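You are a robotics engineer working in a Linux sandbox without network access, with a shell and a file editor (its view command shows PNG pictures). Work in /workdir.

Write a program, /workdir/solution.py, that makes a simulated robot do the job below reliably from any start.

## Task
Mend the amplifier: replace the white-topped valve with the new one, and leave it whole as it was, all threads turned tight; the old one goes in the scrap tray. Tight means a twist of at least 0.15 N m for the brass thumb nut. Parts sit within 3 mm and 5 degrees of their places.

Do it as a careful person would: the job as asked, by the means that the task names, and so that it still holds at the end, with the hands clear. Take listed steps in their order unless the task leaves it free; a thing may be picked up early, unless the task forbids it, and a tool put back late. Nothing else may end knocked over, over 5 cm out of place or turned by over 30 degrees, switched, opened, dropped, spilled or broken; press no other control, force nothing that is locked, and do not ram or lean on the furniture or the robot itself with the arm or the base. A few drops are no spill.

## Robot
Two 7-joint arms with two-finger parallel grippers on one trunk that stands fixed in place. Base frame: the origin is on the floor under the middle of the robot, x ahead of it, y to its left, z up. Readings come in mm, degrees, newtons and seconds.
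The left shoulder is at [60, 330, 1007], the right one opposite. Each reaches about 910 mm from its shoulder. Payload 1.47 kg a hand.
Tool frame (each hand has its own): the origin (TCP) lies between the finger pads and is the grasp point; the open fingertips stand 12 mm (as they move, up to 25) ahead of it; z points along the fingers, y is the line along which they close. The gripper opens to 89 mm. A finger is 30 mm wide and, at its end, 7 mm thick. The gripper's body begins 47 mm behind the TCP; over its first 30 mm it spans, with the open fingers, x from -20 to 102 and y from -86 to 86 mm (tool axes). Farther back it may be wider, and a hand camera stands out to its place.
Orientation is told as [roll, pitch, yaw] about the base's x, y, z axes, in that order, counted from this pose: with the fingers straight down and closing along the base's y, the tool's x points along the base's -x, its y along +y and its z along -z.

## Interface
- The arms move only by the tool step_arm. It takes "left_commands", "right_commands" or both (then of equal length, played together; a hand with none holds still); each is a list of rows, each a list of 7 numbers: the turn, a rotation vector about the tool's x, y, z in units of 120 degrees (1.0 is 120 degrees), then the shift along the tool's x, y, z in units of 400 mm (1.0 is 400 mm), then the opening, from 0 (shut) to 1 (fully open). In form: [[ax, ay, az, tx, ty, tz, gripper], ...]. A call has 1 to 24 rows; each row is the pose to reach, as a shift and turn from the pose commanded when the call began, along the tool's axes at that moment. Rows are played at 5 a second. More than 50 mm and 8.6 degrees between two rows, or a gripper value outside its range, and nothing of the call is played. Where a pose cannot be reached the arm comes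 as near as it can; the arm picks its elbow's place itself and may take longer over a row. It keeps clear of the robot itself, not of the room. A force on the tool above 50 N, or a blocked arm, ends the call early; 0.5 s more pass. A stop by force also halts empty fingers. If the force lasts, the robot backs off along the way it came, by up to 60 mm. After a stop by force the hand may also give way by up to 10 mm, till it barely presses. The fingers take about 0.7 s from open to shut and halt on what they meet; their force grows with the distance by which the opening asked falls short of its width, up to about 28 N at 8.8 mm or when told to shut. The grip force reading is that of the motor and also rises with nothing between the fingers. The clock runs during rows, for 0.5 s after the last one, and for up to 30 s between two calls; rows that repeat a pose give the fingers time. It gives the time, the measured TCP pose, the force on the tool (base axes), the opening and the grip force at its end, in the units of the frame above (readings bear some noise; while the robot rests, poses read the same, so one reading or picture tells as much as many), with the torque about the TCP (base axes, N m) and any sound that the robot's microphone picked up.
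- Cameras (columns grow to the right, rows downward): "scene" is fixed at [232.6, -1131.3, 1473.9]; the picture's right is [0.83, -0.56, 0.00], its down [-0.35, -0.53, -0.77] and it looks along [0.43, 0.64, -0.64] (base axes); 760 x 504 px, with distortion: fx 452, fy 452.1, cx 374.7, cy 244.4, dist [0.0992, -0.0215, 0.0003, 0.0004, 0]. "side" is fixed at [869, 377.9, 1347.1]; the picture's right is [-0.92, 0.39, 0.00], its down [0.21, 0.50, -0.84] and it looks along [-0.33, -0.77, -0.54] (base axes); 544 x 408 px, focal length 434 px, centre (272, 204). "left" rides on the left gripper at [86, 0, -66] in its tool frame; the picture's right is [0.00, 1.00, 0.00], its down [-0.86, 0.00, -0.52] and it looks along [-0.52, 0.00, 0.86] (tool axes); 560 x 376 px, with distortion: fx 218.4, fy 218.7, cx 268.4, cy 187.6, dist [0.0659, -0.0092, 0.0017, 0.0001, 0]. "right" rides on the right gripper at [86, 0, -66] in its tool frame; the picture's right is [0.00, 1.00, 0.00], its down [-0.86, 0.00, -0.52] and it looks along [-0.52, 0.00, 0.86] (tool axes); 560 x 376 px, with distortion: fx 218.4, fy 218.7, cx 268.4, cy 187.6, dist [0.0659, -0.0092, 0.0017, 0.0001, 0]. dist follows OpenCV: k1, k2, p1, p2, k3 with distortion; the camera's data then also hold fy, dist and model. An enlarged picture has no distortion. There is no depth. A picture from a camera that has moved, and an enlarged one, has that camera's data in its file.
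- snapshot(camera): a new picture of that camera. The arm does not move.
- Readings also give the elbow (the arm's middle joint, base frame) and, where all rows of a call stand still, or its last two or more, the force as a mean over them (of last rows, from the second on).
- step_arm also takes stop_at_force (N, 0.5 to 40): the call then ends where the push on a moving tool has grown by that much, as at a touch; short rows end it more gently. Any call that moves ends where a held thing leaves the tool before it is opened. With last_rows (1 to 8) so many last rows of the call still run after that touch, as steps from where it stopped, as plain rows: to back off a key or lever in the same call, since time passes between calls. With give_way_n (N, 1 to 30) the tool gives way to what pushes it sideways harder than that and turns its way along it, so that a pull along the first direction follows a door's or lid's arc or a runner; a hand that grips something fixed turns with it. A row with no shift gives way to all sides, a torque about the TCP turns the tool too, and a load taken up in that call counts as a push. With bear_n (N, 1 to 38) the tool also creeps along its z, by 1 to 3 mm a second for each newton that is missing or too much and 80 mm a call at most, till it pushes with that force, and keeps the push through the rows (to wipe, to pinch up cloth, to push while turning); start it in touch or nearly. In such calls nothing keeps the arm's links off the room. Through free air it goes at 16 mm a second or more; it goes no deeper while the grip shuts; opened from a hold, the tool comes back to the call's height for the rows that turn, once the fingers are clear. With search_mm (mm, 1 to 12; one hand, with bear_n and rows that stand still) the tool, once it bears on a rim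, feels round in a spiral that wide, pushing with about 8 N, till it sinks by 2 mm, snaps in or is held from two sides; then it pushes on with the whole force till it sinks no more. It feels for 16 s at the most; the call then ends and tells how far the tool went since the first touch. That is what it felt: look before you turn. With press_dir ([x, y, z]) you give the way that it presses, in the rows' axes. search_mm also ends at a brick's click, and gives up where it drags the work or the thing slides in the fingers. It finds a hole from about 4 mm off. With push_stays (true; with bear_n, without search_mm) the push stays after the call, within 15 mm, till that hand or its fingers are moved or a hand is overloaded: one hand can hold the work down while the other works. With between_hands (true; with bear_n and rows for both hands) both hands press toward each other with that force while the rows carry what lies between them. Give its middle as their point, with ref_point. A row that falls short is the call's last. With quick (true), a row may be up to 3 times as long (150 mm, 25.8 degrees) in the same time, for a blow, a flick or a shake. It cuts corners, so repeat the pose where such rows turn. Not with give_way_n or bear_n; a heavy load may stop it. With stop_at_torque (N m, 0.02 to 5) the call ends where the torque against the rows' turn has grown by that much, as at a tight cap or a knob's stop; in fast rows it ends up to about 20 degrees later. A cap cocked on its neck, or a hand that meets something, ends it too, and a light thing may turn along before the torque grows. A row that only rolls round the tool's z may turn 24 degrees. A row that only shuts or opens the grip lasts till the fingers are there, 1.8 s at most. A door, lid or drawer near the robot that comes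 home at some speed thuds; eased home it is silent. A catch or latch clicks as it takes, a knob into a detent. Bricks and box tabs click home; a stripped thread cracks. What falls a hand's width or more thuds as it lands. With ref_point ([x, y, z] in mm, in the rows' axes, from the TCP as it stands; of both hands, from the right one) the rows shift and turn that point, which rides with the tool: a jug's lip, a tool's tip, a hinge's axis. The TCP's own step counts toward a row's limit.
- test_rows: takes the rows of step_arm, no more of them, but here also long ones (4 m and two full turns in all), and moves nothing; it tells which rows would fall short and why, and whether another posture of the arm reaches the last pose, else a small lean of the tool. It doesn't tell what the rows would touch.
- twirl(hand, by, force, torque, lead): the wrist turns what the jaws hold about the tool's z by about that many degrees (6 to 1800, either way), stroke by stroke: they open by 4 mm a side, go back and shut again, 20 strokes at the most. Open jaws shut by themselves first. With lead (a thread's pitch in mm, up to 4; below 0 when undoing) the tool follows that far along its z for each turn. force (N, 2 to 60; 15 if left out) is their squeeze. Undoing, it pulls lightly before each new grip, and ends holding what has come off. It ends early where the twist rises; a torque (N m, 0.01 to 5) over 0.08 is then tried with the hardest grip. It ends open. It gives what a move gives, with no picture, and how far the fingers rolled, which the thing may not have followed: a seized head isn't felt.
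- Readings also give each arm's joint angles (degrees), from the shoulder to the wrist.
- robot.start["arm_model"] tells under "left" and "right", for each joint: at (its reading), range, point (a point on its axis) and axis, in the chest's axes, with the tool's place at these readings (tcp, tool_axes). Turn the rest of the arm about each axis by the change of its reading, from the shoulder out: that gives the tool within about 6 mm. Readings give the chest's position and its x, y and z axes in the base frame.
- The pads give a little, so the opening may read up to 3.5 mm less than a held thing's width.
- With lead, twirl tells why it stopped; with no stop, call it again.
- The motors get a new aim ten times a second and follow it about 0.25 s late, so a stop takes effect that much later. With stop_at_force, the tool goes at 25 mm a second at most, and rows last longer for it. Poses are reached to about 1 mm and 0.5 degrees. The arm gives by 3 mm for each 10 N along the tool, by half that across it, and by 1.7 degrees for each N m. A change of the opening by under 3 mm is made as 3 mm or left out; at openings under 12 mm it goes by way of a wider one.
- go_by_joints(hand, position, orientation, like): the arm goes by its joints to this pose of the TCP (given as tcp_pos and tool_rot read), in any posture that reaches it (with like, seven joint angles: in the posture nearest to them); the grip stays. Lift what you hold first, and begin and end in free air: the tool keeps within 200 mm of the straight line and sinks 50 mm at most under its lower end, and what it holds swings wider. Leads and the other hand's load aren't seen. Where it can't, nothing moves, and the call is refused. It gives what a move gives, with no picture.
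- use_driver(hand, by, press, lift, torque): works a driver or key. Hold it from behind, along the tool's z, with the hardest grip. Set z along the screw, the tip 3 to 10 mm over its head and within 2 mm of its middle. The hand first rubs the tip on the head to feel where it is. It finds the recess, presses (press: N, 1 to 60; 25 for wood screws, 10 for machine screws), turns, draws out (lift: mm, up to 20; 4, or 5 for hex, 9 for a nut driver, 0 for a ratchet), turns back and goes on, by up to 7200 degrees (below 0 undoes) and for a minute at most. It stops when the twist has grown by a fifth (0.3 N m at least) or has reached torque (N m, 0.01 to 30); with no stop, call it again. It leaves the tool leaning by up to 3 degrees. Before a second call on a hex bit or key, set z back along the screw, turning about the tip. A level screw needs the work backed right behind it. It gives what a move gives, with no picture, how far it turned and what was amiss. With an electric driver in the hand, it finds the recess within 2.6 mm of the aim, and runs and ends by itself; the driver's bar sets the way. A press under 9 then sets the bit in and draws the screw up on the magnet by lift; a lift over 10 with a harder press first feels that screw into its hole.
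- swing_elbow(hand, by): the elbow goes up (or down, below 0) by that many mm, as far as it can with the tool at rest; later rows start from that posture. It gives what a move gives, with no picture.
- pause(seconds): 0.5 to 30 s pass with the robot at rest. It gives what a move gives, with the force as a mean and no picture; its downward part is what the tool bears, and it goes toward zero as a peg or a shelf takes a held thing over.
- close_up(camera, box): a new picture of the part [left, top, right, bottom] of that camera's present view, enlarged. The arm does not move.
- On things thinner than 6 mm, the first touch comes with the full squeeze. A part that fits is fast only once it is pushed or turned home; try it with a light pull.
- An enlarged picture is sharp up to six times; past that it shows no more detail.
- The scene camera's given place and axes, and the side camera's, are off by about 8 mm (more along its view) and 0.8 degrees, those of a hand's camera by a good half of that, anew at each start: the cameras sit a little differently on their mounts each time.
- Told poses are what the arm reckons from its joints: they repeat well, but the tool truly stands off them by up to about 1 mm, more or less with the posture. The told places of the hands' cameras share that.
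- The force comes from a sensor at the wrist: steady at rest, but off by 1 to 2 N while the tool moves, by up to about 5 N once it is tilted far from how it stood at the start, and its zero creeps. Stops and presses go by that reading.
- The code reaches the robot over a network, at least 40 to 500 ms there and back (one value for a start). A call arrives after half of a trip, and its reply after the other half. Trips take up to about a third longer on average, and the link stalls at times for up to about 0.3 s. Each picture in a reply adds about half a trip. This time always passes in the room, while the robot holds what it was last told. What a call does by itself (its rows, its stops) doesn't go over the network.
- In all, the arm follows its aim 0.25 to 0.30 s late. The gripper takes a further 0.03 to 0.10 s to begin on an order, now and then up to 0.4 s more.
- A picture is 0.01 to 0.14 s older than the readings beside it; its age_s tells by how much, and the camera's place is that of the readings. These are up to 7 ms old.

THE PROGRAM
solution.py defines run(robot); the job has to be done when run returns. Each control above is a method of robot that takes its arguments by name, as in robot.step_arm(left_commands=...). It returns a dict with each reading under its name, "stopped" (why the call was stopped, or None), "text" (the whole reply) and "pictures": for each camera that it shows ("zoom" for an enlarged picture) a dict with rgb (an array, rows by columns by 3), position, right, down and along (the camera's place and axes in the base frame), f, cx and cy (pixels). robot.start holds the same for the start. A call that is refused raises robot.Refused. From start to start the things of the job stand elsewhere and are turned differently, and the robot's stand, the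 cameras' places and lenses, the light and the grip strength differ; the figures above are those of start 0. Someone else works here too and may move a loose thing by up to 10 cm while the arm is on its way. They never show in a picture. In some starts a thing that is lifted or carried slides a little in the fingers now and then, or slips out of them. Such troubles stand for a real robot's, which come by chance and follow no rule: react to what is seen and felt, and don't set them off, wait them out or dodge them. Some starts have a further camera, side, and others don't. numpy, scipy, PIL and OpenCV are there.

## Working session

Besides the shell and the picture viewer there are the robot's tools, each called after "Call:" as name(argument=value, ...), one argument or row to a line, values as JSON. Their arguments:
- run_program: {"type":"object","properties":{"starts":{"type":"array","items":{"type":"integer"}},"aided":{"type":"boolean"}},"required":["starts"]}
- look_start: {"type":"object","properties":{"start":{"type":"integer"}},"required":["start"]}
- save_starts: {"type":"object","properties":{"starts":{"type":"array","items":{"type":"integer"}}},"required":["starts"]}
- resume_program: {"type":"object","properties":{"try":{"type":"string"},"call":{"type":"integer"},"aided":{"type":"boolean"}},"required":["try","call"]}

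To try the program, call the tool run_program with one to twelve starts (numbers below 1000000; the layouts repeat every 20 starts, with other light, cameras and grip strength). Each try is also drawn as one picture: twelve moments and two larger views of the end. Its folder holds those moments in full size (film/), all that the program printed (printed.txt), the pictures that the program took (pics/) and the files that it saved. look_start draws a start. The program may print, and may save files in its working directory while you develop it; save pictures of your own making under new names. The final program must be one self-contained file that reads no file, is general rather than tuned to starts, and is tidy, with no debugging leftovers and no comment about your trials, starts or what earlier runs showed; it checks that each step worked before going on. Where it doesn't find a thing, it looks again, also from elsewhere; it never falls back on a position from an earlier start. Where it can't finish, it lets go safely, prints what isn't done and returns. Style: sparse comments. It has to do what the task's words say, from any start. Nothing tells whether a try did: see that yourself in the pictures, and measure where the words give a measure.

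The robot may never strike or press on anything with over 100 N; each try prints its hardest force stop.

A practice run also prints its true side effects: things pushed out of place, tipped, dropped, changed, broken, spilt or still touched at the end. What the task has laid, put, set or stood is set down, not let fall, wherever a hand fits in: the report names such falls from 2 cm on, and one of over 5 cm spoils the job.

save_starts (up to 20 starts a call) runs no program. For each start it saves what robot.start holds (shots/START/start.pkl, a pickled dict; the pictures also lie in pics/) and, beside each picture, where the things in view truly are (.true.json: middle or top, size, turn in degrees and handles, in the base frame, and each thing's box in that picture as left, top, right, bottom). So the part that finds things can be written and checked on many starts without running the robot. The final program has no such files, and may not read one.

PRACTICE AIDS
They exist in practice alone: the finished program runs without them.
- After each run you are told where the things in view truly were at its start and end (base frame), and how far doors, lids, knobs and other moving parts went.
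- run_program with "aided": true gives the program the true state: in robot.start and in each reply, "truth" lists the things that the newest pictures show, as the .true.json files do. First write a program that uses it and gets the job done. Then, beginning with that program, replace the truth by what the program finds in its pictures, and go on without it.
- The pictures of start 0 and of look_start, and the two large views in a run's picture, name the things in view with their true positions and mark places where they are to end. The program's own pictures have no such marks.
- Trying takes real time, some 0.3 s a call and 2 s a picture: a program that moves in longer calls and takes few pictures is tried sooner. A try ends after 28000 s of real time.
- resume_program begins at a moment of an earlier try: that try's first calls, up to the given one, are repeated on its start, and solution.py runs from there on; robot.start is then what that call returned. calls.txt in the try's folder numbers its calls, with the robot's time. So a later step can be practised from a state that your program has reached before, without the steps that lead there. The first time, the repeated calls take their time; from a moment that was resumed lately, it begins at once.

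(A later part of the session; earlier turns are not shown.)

```bash
cd /workdir && wc -l src/*.py && cat src/10_geometry.py src/20_arm.py src/30_view.py
```

```text
  125 src/10_geometry.py
  108 src/20_arm.py
  142 src/30_view.py
  151 src/32_edges.py
  387 src/40_things.py
  267 src/50_hand.py
  423 src/60_workshop.py
  340 src/70_repair.py
    9 src/90_main.py
 1952 total
"""Replace the white-topped valve of a valve amplifier. Lengths are in mm, angles in degrees."""
import collections
import copy
import functools
import itertools

import cv2
import numpy as np
from scipy.spatial.transform import Rotation

X, Y, Z = np.eye(3)
BENCH = 740.0
JAWS = 88.8
NOTHING = np.zeros((0, 4))


class Setback(Exception):
    """A step did not work."""


class Moved(Setback):
    """Something was found in another place, so a step needs a new plan."""


# ---------------------------------------------------------------- poses (4 x 4, often stacked)

def unit(v):
    return v / np.maximum(np.linalg.norm(v, axis=-1, keepdims=True), 1e-9)


def shift(v):
    v = np.asarray(v, float)
    T = np.tile(np.eye(4), v.shape[:-1] + (1, 1))
    T[..., :3, 3] = v
    return T


def turn(rotvec):
    v = np.asarray(rotvec, float)
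    T = np.tile(np.eye(4), v.shape[:-1] + (1, 1))
    T[..., :3, :3] = Rotation.from_rotvec(v.reshape(-1, 3), degrees=True).as_matrix().reshape(v.shape + (3,))
    return T


def about(axis, angle):
    return turn(np.multiply.outer(np.asarray(angle, float), axis))


def up(height):
    return shift(np.multiply.outer(np.asarray(height, float), Z))


def flat(x, y, z, yaw=0.0):
    return shift(np.stack(np.broadcast_arrays(x, y, z), -1)) @ about(Z, yaw)


def inv(T):
    return np.linalg.inv(T)


def pos(T):
    return T[..., :3, 3]


def apply(T, points):
    return np.asarray(points, float) @ np.swapaxes(T[..., :3, :3], -1, -2) + pos(T)[..., None, :]


def rotvec(T):
    return Rotation.from_matrix(T[:3, :3]).as_rotvec(degrees=True)


def azimuth(v):
    return np.degrees(np.arctan2(v[..., 1], v[..., 0]))


def yaw_of(T):
    return azimuth(T[..., :3, 0])


def slant(T):
    return np.degrees(np.arccos(np.clip(T[..., 2, 2], -1, 1)))


def wrap(angle):
    return (angle + 180) % 360 - 180


def gap(A, B):
    return np.linalg.norm(pos(A) - pos(B), axis=-1)


def swing(A, B):
    return np.degrees(np.arccos(np.clip((np.sum(A[..., :3, :3] * B[..., :3, :3], (-1, -2)) - 1) / 2, -1, 1)))


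def between(A, B, shares):
    shares = np.asarray(shares, float)[:, None]
    return shift(shares * (pos(B) - pos(A))) @ A @ turn(shares * rotvec(inv(A) @ B))


def back(T, distance):
    """A tool pose drawn back along the fingers."""
    return T @ up(-np.asarray(distance, float))


def ring(radius, height, angles):
    a = np.radians(angles)
    return np.stack(np.broadcast_arrays(radius * np.cos(a), radius * np.sin(a), height), -1)


def grid(*axes):
    return [a.ravel() for a in np.meshgrid(*axes, indexing="ij")]


def lattice(xs, ys, zs):
    return np.stack(grid(xs, ys, zs), -1).astype(float)


def circle(step):
    return np.arange(-180., 180, step)


DOWN = about(Y, 180)


# ---------------------------------------------------------------- the arms

def tip_reach(opening):
    return np.sqrt(55 ** 2 - (opening / 2 - 9) ** 2) - 29.8


def hand_balls(opening):
    """Balls (x, y, z, radius) that cover fingers, gripper and camera, in the tool frame."""
    tip = tip_reach(opening)
    balls = [(0, 0, -125, 60), (0, 0, -180, 58), (86, 0, -74, 27), (62, 0, -115, 25)]
    for side in (-1, 1):
        balls += [(0, side * 24, -84, 32), (0, side * (opening / 4 + 31), tip / 2 - 76, 19)]
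        for back, out, r in ((3.5, 3.5, 3.5), (13, 4.5, 4.5), (23, 6, 6), (33, 8, 8), (45, 14, 11), (59, 23, 13)):
            balls += [(x * (17 - r), side * (opening / 2 + out), tip - back, r) for x in (-1, 0, 1)]
    return np.array(balls)


def placed(T, balls):
    centres = apply(T, balls[:, :3])
    return np.concatenate([centres, np.broadcast_to(balls[:, 3:], centres.shape[:-1] + (1,))], -1)


def beside(x, y, prism):
    """Level distance from a prism: (x, y, yaw, half length, half width, corner radius, top)."""
    px, py, yaw, hx, hy, r, _ = prism
    c, s, dx, dy = np.cos(np.radians(yaw)), np.sin(np.radians(yaw)), x - px, y - py
    return np.hypot(np.maximum(abs(c * dx + s * dy) - hx, 0), np.maximum(abs(c * dy - s * dx) - hy, 0)) - r


def clearance(balls, prisms):
    x, y, z, radius = np.moveaxis(balls, -1, 0)
    least = np.full(x.shape, 1000.0)
    for prism in prisms:
        least = np.minimum(least, np.hypot(np.maximum(beside(x, y, prism), 0), np.maximum(z - prism[6], 0)))
    return (least - radius).min(-1)


def ground(x, y, prisms):
    return np.max([np.full(np.shape(x), BENCH)] + [(beside(x, y, prism) <= 0) * prism[6] for prism in prisms], 0)


def headroom(balls):
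    return (balls[..., 2] - balls[..., 3]).min(-1) - BENCH


class Chain:
    """Kinematics of one arm; solved with the elbow in the arm's upright plane."""

    def __init__(self, model, chest):
        self.limits = np.array(model["range"], float)
        self.points = np.array(model["point"]) + chest
        self.axes = unit(np.array(model["axis"]))
        self.tool = shift(np.array(model["tcp"]) + chest)
        self.tool[:3, :3] = Rotation.from_matrix(np.array(model["tool_axes"]).T).as_matrix()
        links = self.links(-np.array(model["at"]))
        self.points = np.array([apply(T, [p])[0] for T, p in zip(links, self.points)])
        self.axes = np.round([T[:3, :3] @ a for T, a in zip(links, self.axes)])
        self.tool = links[-1] @ self.tool
        self.shoulder = self.points[0]

    def links(self, q):
        T, out = np.eye(4), []
        for i in range(7):
            T = T @ shift(self.points[i]) @ about(self.axes[i], q[..., i]) @ shift(-self.points[i])
            out.append(T)
        return out

    def place(self, q):
        """The tool's pose, and balls that cover forearm and wrist."""
        links = self.links(q)
        elbow, wrist, knuckle = (apply(links[i], self.points[i:i + 1]) for i in (3, 5, 6))
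        centres = np.concatenate([elbow + k * (wrist - elbow) for k in (0, .3, .6, 1)] + [knuckle], -2)
        radii = np.broadcast_to(np.array([[85], [70], [75], [80], [62.]]), centres.shape[:-1] + (1,))
        return links[-1] @ self.tool, np.concatenate([centres, radii], -1)

    def solve(self, T):
        """Joint angles for stacked poses, and a cost of each posture (infinite if out of reach)."""
        upper, fore = self.points[3] - self.shoulder, self.points[5] - self.points[3]
        offset = pos(self.tool) - self.points[5]
        a, b = np.linalg.norm(upper), np.linalg.norm(fore)
        z, p = T[..., :3, 2], pos(T) - self.shoulder
        hinge = unit(np.cross(z, np.cross(np.cross(Z, p - offset[2] * z), z)))
        for _ in range(14):
            wrist = p - offset[2] * z - offset[0] * np.cross(hinge, z)
            out, far = unit(wrist * [1, 1, 0]), np.linalg.norm(wrist, axis=-1)
            bend = np.arccos(np.clip((far ** 2 - a * a - b * b) / (2 * a * b), -1, 1))
            lift = np.arccos(wrist[..., 2] / far) - np.arctan2(b * np.sin(bend), a + b * np.cos(bend))
            pitch = (lift + bend - np.arctan2(fore[0], fore[2]))[..., None]
            forearm, normal = out * np.sin(pitch) + Z * np.cos(pitch), np.cross(Z, out)
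            step = np.cross(z, forearm)
            miss = np.sum(hinge * forearm, -1)
            step = unit(step * np.sign(np.sum(step * hinge, -1, keepdims=True)))
            used, hinge = hinge, unit(hinge + .6 * step * np.minimum(1, 30 * abs(miss))[..., None])

        def angle(u, v, axis):
            return np.arctan2(np.sum(np.cross(u, v) * axis, -1), np.sum(u * v, -1))

        q2 = lift - np.arctan2(upper[0], upper[2])
        q = np.degrees(np.stack([np.arctan2(out[..., 1], out[..., 0]), q2, 0 * q2, pitch[..., 0] - q2,
                                 angle(normal, used, forearm), angle(forearm, z, used),
                                 angle(used, -T[..., :3, 1], z)], -1)) * self.axes.sum(-1)
        room = np.minimum(q - self.limits[:, 0], self.limits[:, 1] - q).min(-1)
        fine = (far < a + b - 5) & (far > 230) & (abs(miss) < .01) & (room > 22) & (q[..., 1] > -65)
        stretch = np.clip((far - (a + b - 45)) / 40, 0, 1)
        cost = 2.5 * stretch ** 2 + 3 * stretch ** 10 + (q[..., 6] / 150) ** 4 + (q[..., 4] / 90) ** 2
        return q, np.where(fine, cost + np.exp(-(q[..., 5] / 15) ** 2), np.inf)

# ---------------------------------------------------------------- pictures

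CAMERA = shift([86.2, 0, -65.8]) @ about(Y, -31.15) @ about(Z, 90)


def ramp(value, low, high):
    return np.clip((value - low) / (high - low), 0, 1)


def sample(image, uv):
    flat_uv = uv.reshape(-1, 2).astype(np.float32)
    padded = np.resize(flat_uv, (-(-len(flat_uv) // 1024), 1024, 2))
    values = cv2.remap(image, padded, None, cv2.INTER_LINEAR, borderMode=cv2.BORDER_REPLICATE)
    return values.reshape(-1, *image.shape[2:])[:len(flat_uv)].reshape(uv.shape[:-1] + image.shape[2:])


def hidden(points, eye, balls):
    """Which points lie behind one of the balls."""
    rays, centres = points - eye, balls[:, :3] - eye
    along = unit(rays) @ centres.T
    return ((np.sum(centres ** 2, -1) - along ** 2 < balls[:, 3] ** 2) & (along > 0)
            & (along < np.linalg.norm(rays, axis=-1, keepdims=True))).any(-1)


class View:
    """A picture with its camera; a hand's camera is corrected by what is known of its mount."""

    def __init__(self, picture, hand=None):
        self.rgb = picture["rgb"]
        self.size = np.array(self.rgb.shape[1::-1])
        self.focal = np.array([picture["f"], picture.get("fy", picture["f"])])
        self.centre = np.array([picture["cx"], picture["cy"]])
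        self.dist = picture.get("dist", np.zeros(5))
        self.told = shift(picture["position"])
        self.told[:3, :3] = Rotation.from_matrix(
            np.array([picture["right"], picture["down"], picture["along"]]).T).as_matrix()
        self.hand, self.blurred, self.blockers = hand, {}, NOTHING
        self.clear = np.zeros(self.rgb.shape[:2], np.uint8)
        self.clear[2:-2, 2:-2] = 1
        if hand:
            hand.offsets.append(pos(hand.pose) - pos(self.told @ inv(CAMERA)))
            self.bias = np.mean(hand.offsets, 0)
            self.blockers = placed(self.tool, hand.load)
            self.hide_fingers(self.tool, hand.opening, 1 if hand.calibrated else 4)

    @property
    def tool(self):
        return shift(self.bias) @ self.told @ inv(CAMERA)

    @property
    def pose(self):
        return self.tool @ self.hand.camera if self.hand else self.told

    def pixels(self, points):
        T = self.pose
        p = (points - pos(T)) @ T[:3, :3]
        x, y = np.moveaxis(p[..., :2] / np.maximum(p[..., 2:], 1e-3), -1, 0)
        k1, k2, p1, p2, k3 = self.dist
        r = np.minimum(x * x + y * y, 3)
        bent = [x * k + 2 * p1 * x * y + p2 * (r + 2 * x * x), y * k + p1 * (r + 2 * y * y) + 2 * p2 * x * y]
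        return np.clip(self.centre + self.focal * np.stack(bent, -1), -9999, 9999)

    def hide_fingers(self, tool, opening, spare=1):
        tip = tip_reach(opening)
        parts = [[(x, y, z) for x in (-40, 25) for y in (-70, 70) for z in (-47, -60)]]
        for side in (-1, 1):
            parts.append([(x * (16 + spare), side * (opening / 2 + out), tip - depth) for x in (-1, 1) for depth, out in
                          ((-spare, -spare), (-spare, 6 + spare), (45, -spare), (45, 14 + spare))])
            parts.append([(x * 15, side * y, z) for x in (-1, 1) for y, z in
                          ((opening / 2 + 2, tip - 45), (opening / 2 + 28, tip - 48), (15, -60), (65, -60))])
        for part in parts:
            uv = self.pixels(apply(tool, part))
            cv2.fillConvexPoly(self.clear, cv2.convexHull(uv.astype(np.int32)), 0)

    def sees(self, points):
        return (sample(self.clear, self.pixels(points)) > 0) & ~hidden(points, pos(self.pose), self.blockers)

    def smooth(self, width):
        return cv2.GaussianBlur(self.rgb.astype(np.float32), (0, 0), width)

    def lifted(self, width):
        """The smoothed picture with its shadows lifted, to find edges in."""
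        width = round(width, 1)
        if width not in self.blurred:
            self.blurred = {width: 18 * np.sqrt(self.smooth(width) + 4)}
        return self.blurred[width]

    def colours(self):
        """Maps of how much each pixel is of a kind, judged against the grey-blue of the bench."""
        small = self.smooth(3)[::6, ::6].reshape(-1, 3) + 4
        small = small[small.mean(1) >= np.percentile(small.mean(1), 45)]
        blueness = small[:, 2] / small[:, 0]
        bench = np.median(small[blueness >= np.percentile(blueness, 80)], 0)
        log = np.log((self.smooth(.8) + 10) / (bench + 6))
        red, yellow, light = log[..., 0] - log[..., 1], log[..., 1] - log[..., 2], log.mean(-1)
        return {
            "red": ramp(red, .2, .45) * ramp(red - yellow, 0, .2),
            "brass": ramp(yellow, .35, .65) * ramp(yellow - red, 0, .2),
            "wood": ramp(yellow, .12, .22) * ramp(yellow, .8, .6) * ramp(red, .45, .3) * ramp(light, -.45, -.15),
            "blue": ramp(yellow, -.1, -.3),
            "dark": ramp(light, -.35, -.75),
            "paper": ramp(light, .1, .3) * ramp(abs(yellow), .22, .15),
            "bench": ramp(abs(red + yellow), .17, .09) * ramp(light, -.55, -.3) * ramp(light, .4, .25),
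        }


def overhead(views, kind, x, y, z, grow=0):
    """The share of the views in which each place of a level grid is of this kind."""
    points = np.stack(np.broadcast_arrays(x, y, z), -1)
    total, count = 0, .01
    for view in views:
        seen = view.sees(points)
        values = sample(view.colours[kind], view.pixels(points)) * seen
        total = total + cv2.dilate(values, np.ones((2 * grow + 1,) * 2)) * seen
        count = count + seen
    return (total / np.maximum(count, min(len(views), 1.5))).astype(np.float32)


def around(point, radius):
    return point[0] - radius, point[0] + radius, point[1] - radius, point[1] + radius


def seek(views, patches, yaws, area=(50, 1150, -1100, 900), step=5, avoid=(), props=()):
    """Level poses, on the bench or on props, at which the patches fit best, each with its score."""
    x, y = np.meshgrid(np.arange(area[0], area[1], step), np.arange(area[2], area[3], step), indexing="ij")
    z, scores, layers = ground(x, y, props), np.zeros((len(yaws),) + x.shape, np.float32), {}
    pad = int(max(np.linalg.norm(places[:, :2], axis=1).max() for _, places, _, _ in patches) / step) + 2
    for kind, places, weight, slack in patches:
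        for place, cells in zip(places, np.swapaxes(apply(about(Z, yaws), places), 0, 1)):
            key = kind, place[2], slack
            if key not in layers:
                layers[key] = np.pad(overhead(views, kind, x, y, z + place[2], int(slack / step + .5)), pad)
            for score, (i, j) in zip(scores, np.round(cells[:, :2] / step).astype(int) + pad):
                score += weight / len(places) * layers[key][i:i + x.shape[0], j:j + x.shape[1]]
    scores[:, ground(x, y, avoid) > BENCH] = -9
    while True:
        k, i, j = np.unravel_index(scores.argmax(), scores.shape)
        yield flat(x[i, j], y[i, j], z[i, j], yaws[k]), scores.max() / sum(max(p[2], 0) for p in patches)
        scores[:, np.hypot(x - x[i, j], y - y[i, j]) < 20] = -9
```

```bash
cd /workdir && cat src/32_edges.py src/40_things.py
```

```text
# ---------------------------------------------------------------- fitting outlines to pictures
# An outline has a row per point: place (3), direction (3), and +1 or -1 if its inside is lighter or darker.

def arc(x, y, z, radius, light=0, angles=np.arange(0, 360, 15)):
    return np.c_[ring(radius, z, angles) + [x, y, 0], ring(1, 0, np.add(angles, 90)), np.full(len(angles), light)]


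def stroke(a, b, light=0, spacing=5):
    a, b = np.array(a, float), np.array(b, float)
    count = int(np.linalg.norm(b - a) / spacing) + 2
    points = np.linspace(a, b, count + 2)[1:-1]
    return np.c_[points, np.tile(unit(b - a), (count, 1)), np.full(count, light)]


def flanks(eye, radius, z0, z1, light=0, spacing=2):
    """The two edges of an upright cylinder, seen from eye."""
    half = np.degrees(np.arccos(min(radius / max(np.hypot(*eye[:2]), 1e-6), 1)))
    low, high = (ring(radius, z, azimuth(eye) + np.array([half, -half])) for z in (z0, z1))
    return np.vstack([stroke(low[0], high[0], light, spacing), stroke(high[1], low[1], light, spacing)])


def rim(eye, z, radius, side=0, light=0):
    """The near (side 0) or far (side 180) half of a cylinder's rim."""
    return arc(0, 0, z, radius, light, azimuth(eye) + side + np.arange(-72, 73, 8.))


def dome(eye, z, radius):
    ray = eye - z * Z
    across = unit(np.cross(ray, X + .01 * Y))
    axes = np.array([across, np.cross(unit(ray), across), unit(ray)])
    sine = radius / np.linalg.norm(ray)
    rows = arc(0, 0, radius * sine, radius * np.sqrt(1 - sine ** 2), 0, np.arange(0, 360, 8.))
    rows = np.c_[rows[:, :3] @ axes + z * Z, rows[:, 3:6] @ axes, rows[:, 6]]
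    return rows[rows[:, 2] > z - 3]


def frame(x0, x1, y0, y1, z, light=0, spacing=5):
    corners = [(x0, y0, z), (x1, y0, z), (x1, y1, z), (x0, y1, z)]
    return np.vstack([stroke(a, b, light, spacing) for a, b in zip(corners, corners[1:] + corners[:1])])


class Trace:
    """An outline as one picture should show it."""

    def __init__(self, view, outline, T):
        rows = outline(apply(inv(T), [pos(view.pose)])[0])
        seen = view.sees(apply(T, rows[:, :3]))
        rows, self.count = rows[seen], max(seen.sum(), .4 * len(seen))
        self.view, self.points, self.light = view, rows[:, :3], rows[:, 6]
        along = unit(view.pixels(apply(T, rows[:, :3] + .1 * rows[:, 3:6])) - self.pixels(T))
        self.normal = along[:, ::-1] * [1, -1]
        self.scale = view.focal[0] / ((apply(T, self.points) - pos(view.pose)) @ view.pose[:3, 2])

    def pixels(self, T):
        return self.view.pixels(apply(T, self.points))

    def strength(self, uv, image, width):
        slope = sample(image, uv + width * self.normal) - sample(image, uv - width * self.normal)
        return np.where(self.light, np.maximum(self.light * slope.mean(-1), 0), np.sqrt((slope ** 2).mean(-1)))

    def score(self, T, blur):
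        """How well stacked poses lie on edges that are about blur mm wide."""
        width = max(blur * np.median(self.scale) / 2, .8)
        return np.tanh(self.strength(self.pixels(T), self.view.lifted(width), width) / 14).sum(-1) / self.count

    def match(self, T, reach):
        """Finds the edge across each point, within reach mm."""
        uv, steps = self.pixels(T), np.linspace(-1, 1, 33)[:, None]
        width = max(.15 * np.median(self.scale), .9)
        offsets = steps * np.maximum(reach * self.scale, 2)
        s = self.strength(uv + offsets[..., None] * self.normal, self.view.lifted(width), width)
        peak = (s[1:-1] >= s[:-2]) & (s[1:-1] > s[2:])
        k, i = (np.sqrt(s[1:-1]) * peak * (1 - .6 * steps[1:-1] ** 2)).argmax(0) + 1, np.arange(len(uv))
        a, b, c = s[k - 1, i], s[k, i], s[k + 1, i]
        found = offsets[k, i] + (offsets[1] - offsets[0]) * (c - a) / np.maximum(4 * b - 2 * a - 2 * c, 1e-6)
        self.weight = peak[k - 1, i] * np.clip((b - 3) / 8, 0, 1)
        self.found = uv + np.where(self.weight > 0, found, 0)[:, None] * self.normal

    def misses(self, T):
        return np.sum((self.pixels(T) - self.found) * self.normal, -1) / self.scale

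    def support(self, T, tolerance=.6):
        return np.sum(self.weight * (abs(self.misses(T)) < tolerance)) / self.count


def solve_pose(traces, place, p, spread, noise):
    """Robust fit of the numbers that place() turns into a pose; spread is how far each is likely to be off 0."""
    def misses(p):
        T = place(p)
        return np.concatenate([t.misses(T) for t in traces])

    trust = np.concatenate([t.weight for t in traces])
    for _ in range(4):
        r = misses(p)
        J = np.array([misses(p + d) - r for d in np.eye(len(p)) * .01]).T * 100
        step = np.zeros(len(p))
        for _ in range(5):
            w = trust / (1 + ((r + J @ step) / noise) ** 2) ** 2 / (4 * noise) ** 2
            step = -np.linalg.solve(J.T * w @ J + np.diag(spread ** -2.), J.T * w @ r + p / spread ** 2)
        p = p + step
    return p


def scan(views, outline, T, shifts, turns, blur):
    """The best few of these shifts and turns of T, given in its own axes, each with its score."""
    found = []
    for base in T @ turns:
        poses = shift(shifts @ T[:3, :3].T) @ base
        traces = [trace for trace in (Trace(view, outline, base) for view in views) if len(trace.points) > 8]
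        if traces:
            scores = sum(trace.score(poses, blur) for trace in traces) / len(views)
            found.append((poses[scores.argmax()], scores.max()))
    return sorted(found, key=lambda fit: -fit[1])[:3]


def best(fits, default=None):
    return max(fits, key=lambda fit: fit[1], default=(default, 0))


def span(reach, step):
    return step * np.arange(-int(reach / step), int(reach / step) + 1)


def refine(view, outline, T, spread, reaches=(2, 1.2, .8)):
    """Fits T by those shifts and turns whose spread is not 0; gives it with the share of edges met."""
    spread = np.array(spread, float)
    free = np.eye(6)[spread > 0]

    def place(p):
        return T @ shift((p @ free)[:3]) @ turn((p @ free)[3:])

    p = np.zeros(len(free))
    for reach in reaches:
        trace = Trace(view, outline, place(p))
        if len(trace.points) <= 8:
            return T, 0
        trace.match(place(p), reach)
        p = solve_pose([trace], place, p, free @ spread, reach / 2.5)
    return place(p), trace.support(place(p))


def locate(view, outline, T, spread):
    """Searches for an outline within the spread (three shifts, three turns) of T, in its own axes."""
    size = np.linalg.norm(outline(500 * Z)[:, :3], axis=1).max()
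    for step in max(max(spread[:3]) / 8, .8) * 1.2 ** np.arange(12):
        spans = [span(*pair) for pair in zip(spread, [step] * 3 + [np.degrees(1.5 * step / size)] * 3)]
        if np.prod([len(values) for values in spans]) < 12000:
            break
    guesses = scan([view], outline, T, lattice(*spans[:3]), turn(lattice(*spans[3:])), step) + [(T, 0)]
    return best(refine(view, outline, guess, spread, (max(2 * step, 2), 2, 1.2, .8)) for guess, _ in guesses)


# ---------------------------------------------------------------- the things
# Patches are (kind, places, weight, slack), placed from a thing's middle and from the bench.

def grip(lean, height, depth, roll=0, aside=0):
    """A tool pose that closes across a thing's z axis at a height, the tips reaching depth past that place."""
    return (up(height) @ about(Y, -np.asarray(lean)) @ about(Z, np.add(roll, 180)) @ DOWN
            @ flat(aside, 0, np.add(depth, -24.6)))


class Thing:
    """Its pose is kept relative to a parent: another thing, a hand, or None for the room."""
    resting, balls, patches = np.eye(4), NOTHING, ()
    least_support, viewing, obliquity, slide = .6, 170, 0, 5

    def __init__(self, name):
        self.name, self.parent, self.offset = name, None, None
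        self.sure = self.propped = False
        self.home = self.perch = None

    @property
    def pose(self):
        return self.offset if self.parent is None else self.parent.pose @ self.offset

    @property
    def in_hand(self):
        return isinstance(self.parent, Hand)

    @property
    def stored(self):
        rest = up(BENCH) @ self.resting
        return self.parent is None and abs(pos(self.pose - rest)[2]) < 2 and abs(slant(self.pose) - slant(rest)) < 4

    def put(self, pose, parent=None):
        self.parent, self.offset = parent, pose if parent is None else inv(parent.pose) @ pose

    def mount(self, parent, home):
        self.parent, self.offset, self.home, self.sure = parent, home, home.copy(), True

    def lose(self, spot):
        self.put(spot @ self.resting)
        self.sure = self.propped = False

    def box(self, x, y, half_x, half_y, radius, top):
        x, y, top = apply(self.pose, [[x, y, top]])[0]
        return x, y, yaw_of(self.pose), half_x, half_y, radius, top

    def prisms(self):
        return [(x, y, 0, 0, 0, r, z + r) for x, y, z, r in placed(self.pose, self.balls)]

    def extent(self, margin):
        points = apply(self.pose, self.outline(500 * Z)[:, :3])
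        return (points[:, None] + ring(margin, 0, circle(45))).reshape(-1, 3)

    def spread(self, pose, reach):
        return reach, reach, 0, 0, 0, min(reach, 12)

    def fit(self, view, reach):
        return locate(view, self.outline, self.pose, self.spread(self.pose, reach))

    def seated(self, perch):
        """Poses and spreads in which it may sit in a perch."""
        return [(perch, self.spread(perch, 4))]

    def toppled(self, perch):
        """Poses and spreads in which it may have fallen about a perch."""
        return []

    def shuns(self, other):
        """Whether it cannot lie where the other stands."""
        return not (isinstance(self, Holder) or isinstance(other, Holder)) or isinstance(other, (Amplifier, Tray))

    def places(self):
        """Its pose, and those that are the same by symmetry."""
        return self.pose[None]

    def layings(self, spots, costs):
        """Poses in which it is let go to rest on these spots, and their costs."""
        return spots @ self.resting, costs

    def settled(self, laying):
        return laying


class Amplifier(Thing):
    """Its x points to the front panel, its y along the row of valves."""
    turns = circle(4)
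    least_support, viewing = .42, 290
    balls = np.array([[-49, y, 80, 38] for y in (-115, -75, 80, 112)], float)
    patches = [("brass", lattice([40], [-82, 82], [160]), 1.5, 8),
               ("blue", lattice([-50], [-18, 24], [82]), 1, 8),
               ("dark", lattice([40], [-60, -36, -12, 12], [145]), .5, 0),
               ("dark", lattice([-48], [-115, -80, 80, 110], [95]), .7, 0),
               ("red", lattice([85], [-120, -60, 0, 50], [30]), .7, 5),
               ("red", lattice([-48, 40], [-110, 0, 110], [30]), -.5, 0),
               ("wood", lattice([-48, 40], [-110, 0, 110], [30]), -1, 0)]

    def outline(self, eye):
        return np.vstack([arc(-49.8, y, 102.4, 12.2, 1) for y in (-18, 24)]
                         + [arc(40, y, 96.5, r, light) for y in (-127.8, 127.8) for r, light in ((4.55, -1), (10.2, 1))]
                         + [frame(-70.45, -28.5, -133.9, -50.3, 115.1, 0, 14), frame(-65.1, -28.4, 60.1, 131.7, 105.5, 0, 14)])

    def spread(self, pose, reach):
        return reach, reach, 0, 0, 0, reach / 2

    def fit(self, view, reach):
        """One picture tells less than the four that placed it, so only a clear move counts."""
        pose, support = super().fit(view, reach)
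        return self.pose if gap(pose, self.pose) < 3 and swing(pose, self.pose) < 1.5 else pose, support

    def prisms(self):
        return [self.box(*box) for box in (
            (0, 0, 86, 151, 0, 53), (95, 88, 10, 34, 0, 43), (-49, -95, 38, 44, 0, 118), (-45, 94, 33, 38, 0, 112),
            (-50, 3, 0, 21, 15, 105), (40, -128, 0, 0, 11, 98), (40, 128, 0, 0, 11, 98),
            (40, -82, 0, 0, 5.5, 161), (40, 82, 0, 0, 5.5, 161))]


class Socket(Thing):
    """Its origin is the middle of the valve that it takes."""
    least_support = .4

    def outline(self, eye):
        return np.vstack([rim(eye, -36, 17, 0, 1), arc(0, 0, -36, 4.45, -1, np.arange(45, 320, 20))]
                         + [arc(*ring(8.73, -36, angle), 1.28, -1, circle(60)) for angle in circle(45) + 22.5])

    def spread(self, pose, reach):
        return 4, 4, 0, 0, 0, 0

    def prisms(self):
        return [self.box(0, 0, 0, 0, 17, -36)]


class Leaflet(Thing):
    turns = circle(4)
    patches = [("paper", np.vstack([lattice([90 - .7 * z], ys, [z]) for z in (10, 120, 250)]), weight, slack)
               for ys, weight, slack in (([-200, -100, 0, 100, 200], 1, 5), ([-235, 235], -.7, 0))]
    patches += [("paper", lattice([120], [-180, -90, 0, 90, 180], [0]), -.5, 0)]

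    def prisms(self):
        return [self.box(-5 - .35 * z, 0, 105 - .35 * z, 220, 15, z + 45) for z in range(0, 265, 45)]


class Tray(Thing):
    turns, viewing, least_support = np.arange(0, 180, 6.), 220, .5
    patches = [("red", lattice([-45, 0, 45], [-58, -20, 20, 58], [20]), 1, 0),
               ("red", lattice([-68, 68], [-50, 0, 50], [20]), -.3, 0),
               ("red", lattice([-35, 35], [-83, 83], [20]), -.2, 0)]

    def outline(self, eye):
        rows = np.vstack([frame(-55, 55, -70, 70, 30, 0, 8), frame(-52, 52, -67, 67, 30, 0, 8)])
        return rows[(abs(rows[:, 0]) < 45) | (abs(rows[:, 1]) < 60)]

    def prisms(self):
        return ([self.box(x, 0, 0, 68, 3, 31) for x in (-53.5, 53.5)]
                + [self.box(0, y, 53, 0, 3, 31) for y in (-68.5, 68.5)] + [self.box(0, 0, 55, 70, 0, 4)])

    def beds(self):
        """Where a valve can lie in it, and what each place costs."""
        x, y, yaw = grid([-14, 0, 14], [-8, 0, 8], circle(15))
        beds = flat(x, y, 4, yaw)
        slack = ([36, 51] - abs(apply(beds, [[-35, 0, 0], [35, 0, 0]])[..., :2])).min((1, 2))
        return beds[slack > 7], 6 * np.exp(-slack[slack > 7] / 8)


class Holder(Thing):
    turns = np.arange(0, 90, 10.)
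    patches = [("wood", np.vstack([ring(25, 12, circle(90)), ring(38, 12, circle(90) + 45)]), 1, 0),
               ("wood", ring(62, 12, circle(30)), -1.5, 0),
               ("bench", ring(62, 12, circle(30)), .5, 0)]

    def outline(self, eye):
        return np.vstack([arc(0, 0, 24, 11.4, -1), arc(0, 0, 24, 24.07), frame(-35, 35, -35, 35, 7.4)])

    def spread(self, pose, reach):
        return (2 * reach, 2 * reach, 0, 0, 0, 45) if reach > 10 else super().spread(pose, reach)

    def prisms(self):
        return [self.box(0, 0, 35, 35, 0, 8), self.box(0, 0, 0, 0, 24.5, 24)]


class Nut(Thing):
    """Its origin is the middle of its underside."""
    width, gape = 23.4, 34
    viewing, obliquity, height = 160, 30, 0
    turns, headings = np.zeros(1), circle(45)
    balls = np.array([[0, 0, 6.5, 12.5]])
    crest, girth = np.array([[0, 0, 8.2]]), 8
    rims = np.vstack([ring(radius, z, circle(20)) for radius, z in ((11.7, 13), (11.7, 3.4), (7, 0))])
    patches = [("bench", ring(5, 8, circle(90)), -1, 0),
               ("brass", ring(5, 8, circle(90)), 1.5, 0),
               ("brass", ring(24, 8, circle(45)), -1.5, 0),
               ("bench", ring(30, 6, circle(45)), .8, 0)]

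    @staticmethod
    def on_side(pose):
        return 45 < slant(pose) < 135

    @staticmethod
    def leans(pose):
        return 4 < slant(pose) % 90 < 86

    def outline(self, eye):
        rise = unit(eye)[2]
        rows = [rim(eye, 13, 11.5), rim(eye, 3.4, 11.5)]
        if rise > .15:
            rows += [arc(0, 0, 13, 3.3, -1), rim(eye, 13, 11.5, 180)]
        if rise < .15:
            rows += [rim(eye, 0, 7)]
        if rise < -.15:
            rows += [arc(0, 0, 0, 3.3, 1), rim(eye, 0, 7, 180)]
        if rise < -.6:
            rows += [rim(eye, 3.4, 11.5, 180)]
        if abs(rise) < .6:
            rows += [flanks(eye, 11.5, 3.4, 13, 0, 1)]
        return np.vstack(rows)

    def spread(self, pose, reach):
        if self.leans(pose):
            return min(reach, 5), min(reach, 5), min(reach, 5), 20, 20, 0
        return (0, reach, reach, 20, 0, 0) if self.on_side(pose) else (reach, reach, 0, 0, 0, 0)

    def tumbled(self, pose, eye, tilts, headings):
        """Other ways of lying on the same ground, in which its head shows in the same place."""
        tilt, heading = grid(tilts, headings)
        turned, head = about(Z, heading) @ about(Y, tilt) @ up(-8.2), apply(pose, [[0, 0, 8.2]])[0]
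        heights = apply(pose, self.rims)[:, 2].min() - apply(turned, self.rims)[..., 2].min(1)
        return shift(eye + np.outer((heights - eye[2]) / (head - eye)[2], head - eye)) @ turned

    def fit(self, view, reach):
        """Far from its place it may lie in any way; the more brass a pose covers, the likelier it is."""
        def merit(fit):
            hull = cv2.convexHull(view.pixels(apply(fit[0], self.rims)).astype(np.int32))
            inside = cv2.fillConvexPoly(np.zeros_like(view.clear), hull, 1)
            area = (22 * view.focal[0] / gap(view.pose, self.pose)) ** 2
            return fit[1] + (inside * view.colours["brass"]).sum() / area - .15 * self.leans(fit[0])

        fits = [super().fit(view, reach)]
        for tilts, step in (([0, 180], 360), ([90], 36), ([30, 60, 120, 150], 72)) if reach > 10 else ():
            if max(fits, key=merit)[1] < .78:
                poses = self.tumbled(fits[0][0], pos(view.pose), tilts, circle(step))
                fits += [locate(view, self.outline, pose, self.spread(pose, 9)) for pose in poses]
        return max(fits, key=merit)

    def shuns(self, other):
        return isinstance(other, (Nut, Leaflet))

    def places(self):
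        return self.pose @ about(Z, [0] if self.in_hand else circle(15))

    def grips_from_above(self, aside=0):
        lean, aside = grid([0, 4, 8, 12, 20], aside)
        a = np.radians(lean)
        return grip(lean, 8, (6.1 - (15 + abs(aside)) * np.sin(a)) / np.cos(a), 0, aside), lean / 4 + abs(aside) / 2

    def grips(self, pose):
        """Upright it is best taken from above; a corner of the pads reaches under things and turns it over."""
        lying = int(round(slant(pose) / 90))
        leans, height, inset = (([30, 45, 60], 8, 4.3), ([45, 55, 65, 78, 90, 110, 130], 8.2, 7),
                                ([120, 127, 135, 155, 180], 5.5, 4.3))[lying]
        lean, roll, side = grid(leans, [0, 180], [-1, 1])
        corners = grip(lean, height, inset, roll, side * (15 - inset)), 4 + lean / 15
        return corners if lying else [np.concatenate(pair) for pair in zip(self.grips_from_above([0, 9, -9]), corners)]

    def layings(self, spots, costs):
        tilt, height, extra = np.array([[0, 0, 0], [20, 11, 4], [35, 9, 4.5], [35, 13, 5], [52, 12, 7], [52, 19, 9],
                                        [90, 13, 14], [90, 22, 15], [180, 13, 20]]).T
        return (spots[:, None] @ up(height) @ about(Y, tilt)).reshape(-1, 4, 4), np.add.outer(costs, extra).ravel()

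    def settled(self, laying):
        return flat(*pos(laying)[:2], BENCH)


class Bar(Thing):
    """Its origin is the middle of its top, its y runs along it."""
    width, gape = 39, 58
    resting, viewing = up(12), 190
    turns, headings = np.arange(0, 180, 5.), circle(15)
    balls = np.array([[x, y, -6, 11] for x in (-11, 11) for y in np.linspace(-89, 89, 9)])
    crest, girth = lattice([0], [0, 60, -60], [0]), 0
    patches = [("bench", lattice([-11, 11], [-88, -60, -12, 12, 60, 88], [12]), -1, 0),
               ("dark", lattice([-11, 11], [-88, -60, -12, 12, 60, 88], [12]), .5, 0),
               ("bench", np.vstack([lattice([-38, 38], [-70, 0, 70], [6]), lattice([0], [-115, 115], [6])]), 1, 0)]

    def outline(self, eye):
        return np.vstack([frame(-19.5, 19.5, -98, 98, 0)] + [arc(0, y, 0, 9) for y in (-36, 36)]
                         + [arc(0, y, 0, 3.5, 0, circle(30)) for y in (-82, 82)])

    def spread(self, pose, reach):
        return (reach, reach, 4, 3, 6, 5) if self.propped else super().spread(pose, reach)

    def seated(self, perch):
        return [(perch, (3, 3, 0, 0, 0, 2))]

    def toppled(self, perch):
        return [(perch @ flat(x, 0, 8, yaw), (15, 25, 10, 10, 30, 8)) for x, yaw in zip(*grid([-15, 15], span(30, 15)))]

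    def lose(self, spot):
        super().lose(spot if abs(wrap(yaw_of(spot) - yaw_of(self.pose))) < 90 else spot @ about(Z, 180))

    def prisms(self):
        return super().prisms() if self.propped else [self.box(0, 0, 19.5, 98, 0, 0)]

    def grips(self, pose):
        along, spin, lean, roll = grid([0, 20, -20, 42, -42, 66, -66], [90, -90], [0, 10, 20], [0, 180])
        return flat(0, along, 0, spin) @ grip(lean, 0, 10.5 - .22 * lean, roll), lean / 4 + abs(along) / 4


class Valve(Thing):
    """Its z runs from the pins to the dome; once it is keyed, its x points through the red stripe."""
    width, gape, slide = 29.5, 43, 10
    keyed, snapped, tolerance = False, False, 3.8
    resting = up(15.3) @ about(Y, 91.3)
    turns, headings = circle(15), circle(30)
    balls = np.array([[0, 0, z, r] for z, r in ((-39, 11), (-26, 18), (-8, 15), (6, 15), (20, 15), (34.6, 15))])
    crest, girth = lattice([0], [0], [0, -26, 26]), 15
    patches = [("bench", lattice([-26, -13, 0, 13, 26, 39], [-6, 6], [16]), -1, 0),
               ("dark", lattice([-26, 39], [-6, 6], [16]), 1, 3),
               ("red", lattice([-26], [-6, 6], [20]), .4, 0),
               ("bench", np.vstack([lattice([-30, 0, 30], [-38, 38], [16]), lattice([-70, 70], [0], [16])]), 1, 0)]

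    def lose(self, spot):
        super().lose(spot)
        self.keyed = self.snapped = False

    def outline(self, eye):
        rows = np.vstack([flanks(eye, 15.95, -35, -16, 0, 1.5), flanks(eye, 14.46, -12, 33, 0, 3),
                          rim(eye, -35.75, 15.95), rim(eye, -15.8, 15.95)])
        rows = rows[~hidden(rows[:, :3], eye, self.balls[2:] - [0, 0, 0, .8])]
        return np.vstack([rows, rim(eye, 24.3, 14.46), dome(eye, 34.6, 14.5)])

    def extent(self, margin):
        return (apply(self.pose, [[0, 0, -34], [0, 0, 34]])[:, None] + (12 + margin) * np.r_[np.eye(3), -np.eye(3)]).reshape(-1, 3)

    def spread(self, pose, reach):
        if self.propped:
            return 5, reach, reach, 1.5 * reach, 5, 0
        return (reach, reach, 0, 1, 1, 0) if slant(pose) < 45 else (0, reach, reach, 1.5 * reach, 0, 0)

    def fit(self, view, reach):
        """Far from its place it may also lie the other way round."""
        turns = about(Z, [0, 180] if reach > 10 else [0])
        poses = shift(pos(self.pose)) @ turns @ shift(-pos(self.pose)) @ self.pose
        return best(locate(view, self.outline, pose, self.spread(pose, reach)) for pose in poses)

    def seated(self, perch):
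        return [(perch, (4, 4, 12, 5, 5, 0))] if slant(perch) < 45 else [(perch, (0, 35, 25, 35, 0, 0))]

    def toppled(self, perch):
        heading, tilt = grid(circle(40), [25, 50, 75])
        poses = perch @ flat(0, 0, -38, heading) @ about(Y, tilt) @ up(42)
        return [(pose, (12, 16, 16, 18, 13, 0)) for pose in poses] if slant(perch) < 45 else []

    def places(self):
        free = not self.keyed and (self.propped or self.in_hand or slant(self.pose) < 45)
        return self.pose @ about(Z, circle(15) if free else [0])

    def grips(self, pose):
        if self.keyed:
            spin, lean = grid(circle(6), [0, 8, 16, 24, 32, 42])
            return about(Z, spin) @ grip(lean, 24, 16 - lean / 6), lean / 6 + (abs(spin) > 56)
        if slant(pose) < 45:
            lean, height = grid([0, 10, 20, 30, -10, -20, -30], [24, 32])
            return grip(lean, height, 16 - abs(lean) / 6), abs(lean) / 15 + (height - 24) / 2
        lean, height, roll, below = grid([35, 45, 55, 65, 78, 90, 110, 130], [-27, 4, 16, 26], [0, 180], [12, 7])
        a = np.radians(lean)
        return (grip(lean, height, (below - 15 * abs(np.cos(a))) / np.sin(a), roll),
                abs(height - 4) / 20 + 20 / lean + (12 - below))

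    def layings(self, spots, costs):
        tilts = np.array([91.3, 78, 70, 62])
        poses = spots[:, None] @ shift([-35.75, 0, 0]) @ about(Y, tilts) @ shift([-15.95, 0, 35.75])
        return poses.reshape(-1, 4, 4), np.add.outer(costs, (91.3 - tilts) / 12).ravel()

    def settled(self, laying):
        return laying @ shift([15.95, 0, -35.75]) @ about(Y, -slant(laying)) @ shift([35.75, 0, 0]) @ self.resting

    def stripe(self, view):
        """The angle from its x at which the red stripe shows, or None."""
        angles = azimuth(apply(inv(self.pose), [pos(view.pose)])[0]) + np.arange(-76, 76, .5)
        points = apply(self.pose, ring(15.95, np.arange(-32, -18.)[:, None], angles))
        rgb = np.log(sample(view.smooth(1), view.pixels(points)) + 8)
        red = np.median((rgb[..., 0] - rgb[..., 1]) * view.sees(points), 0)
        band = np.flatnonzero(red > (red.max() + np.median(red)) / 2)
        if red.max() - np.median(red) > .4 and 20 < len(band) <= np.ptp(band) + 1 < 46 and 0 < band[0] < len(red) - 46:
            return wrap(angles[band].mean())
        return None
```

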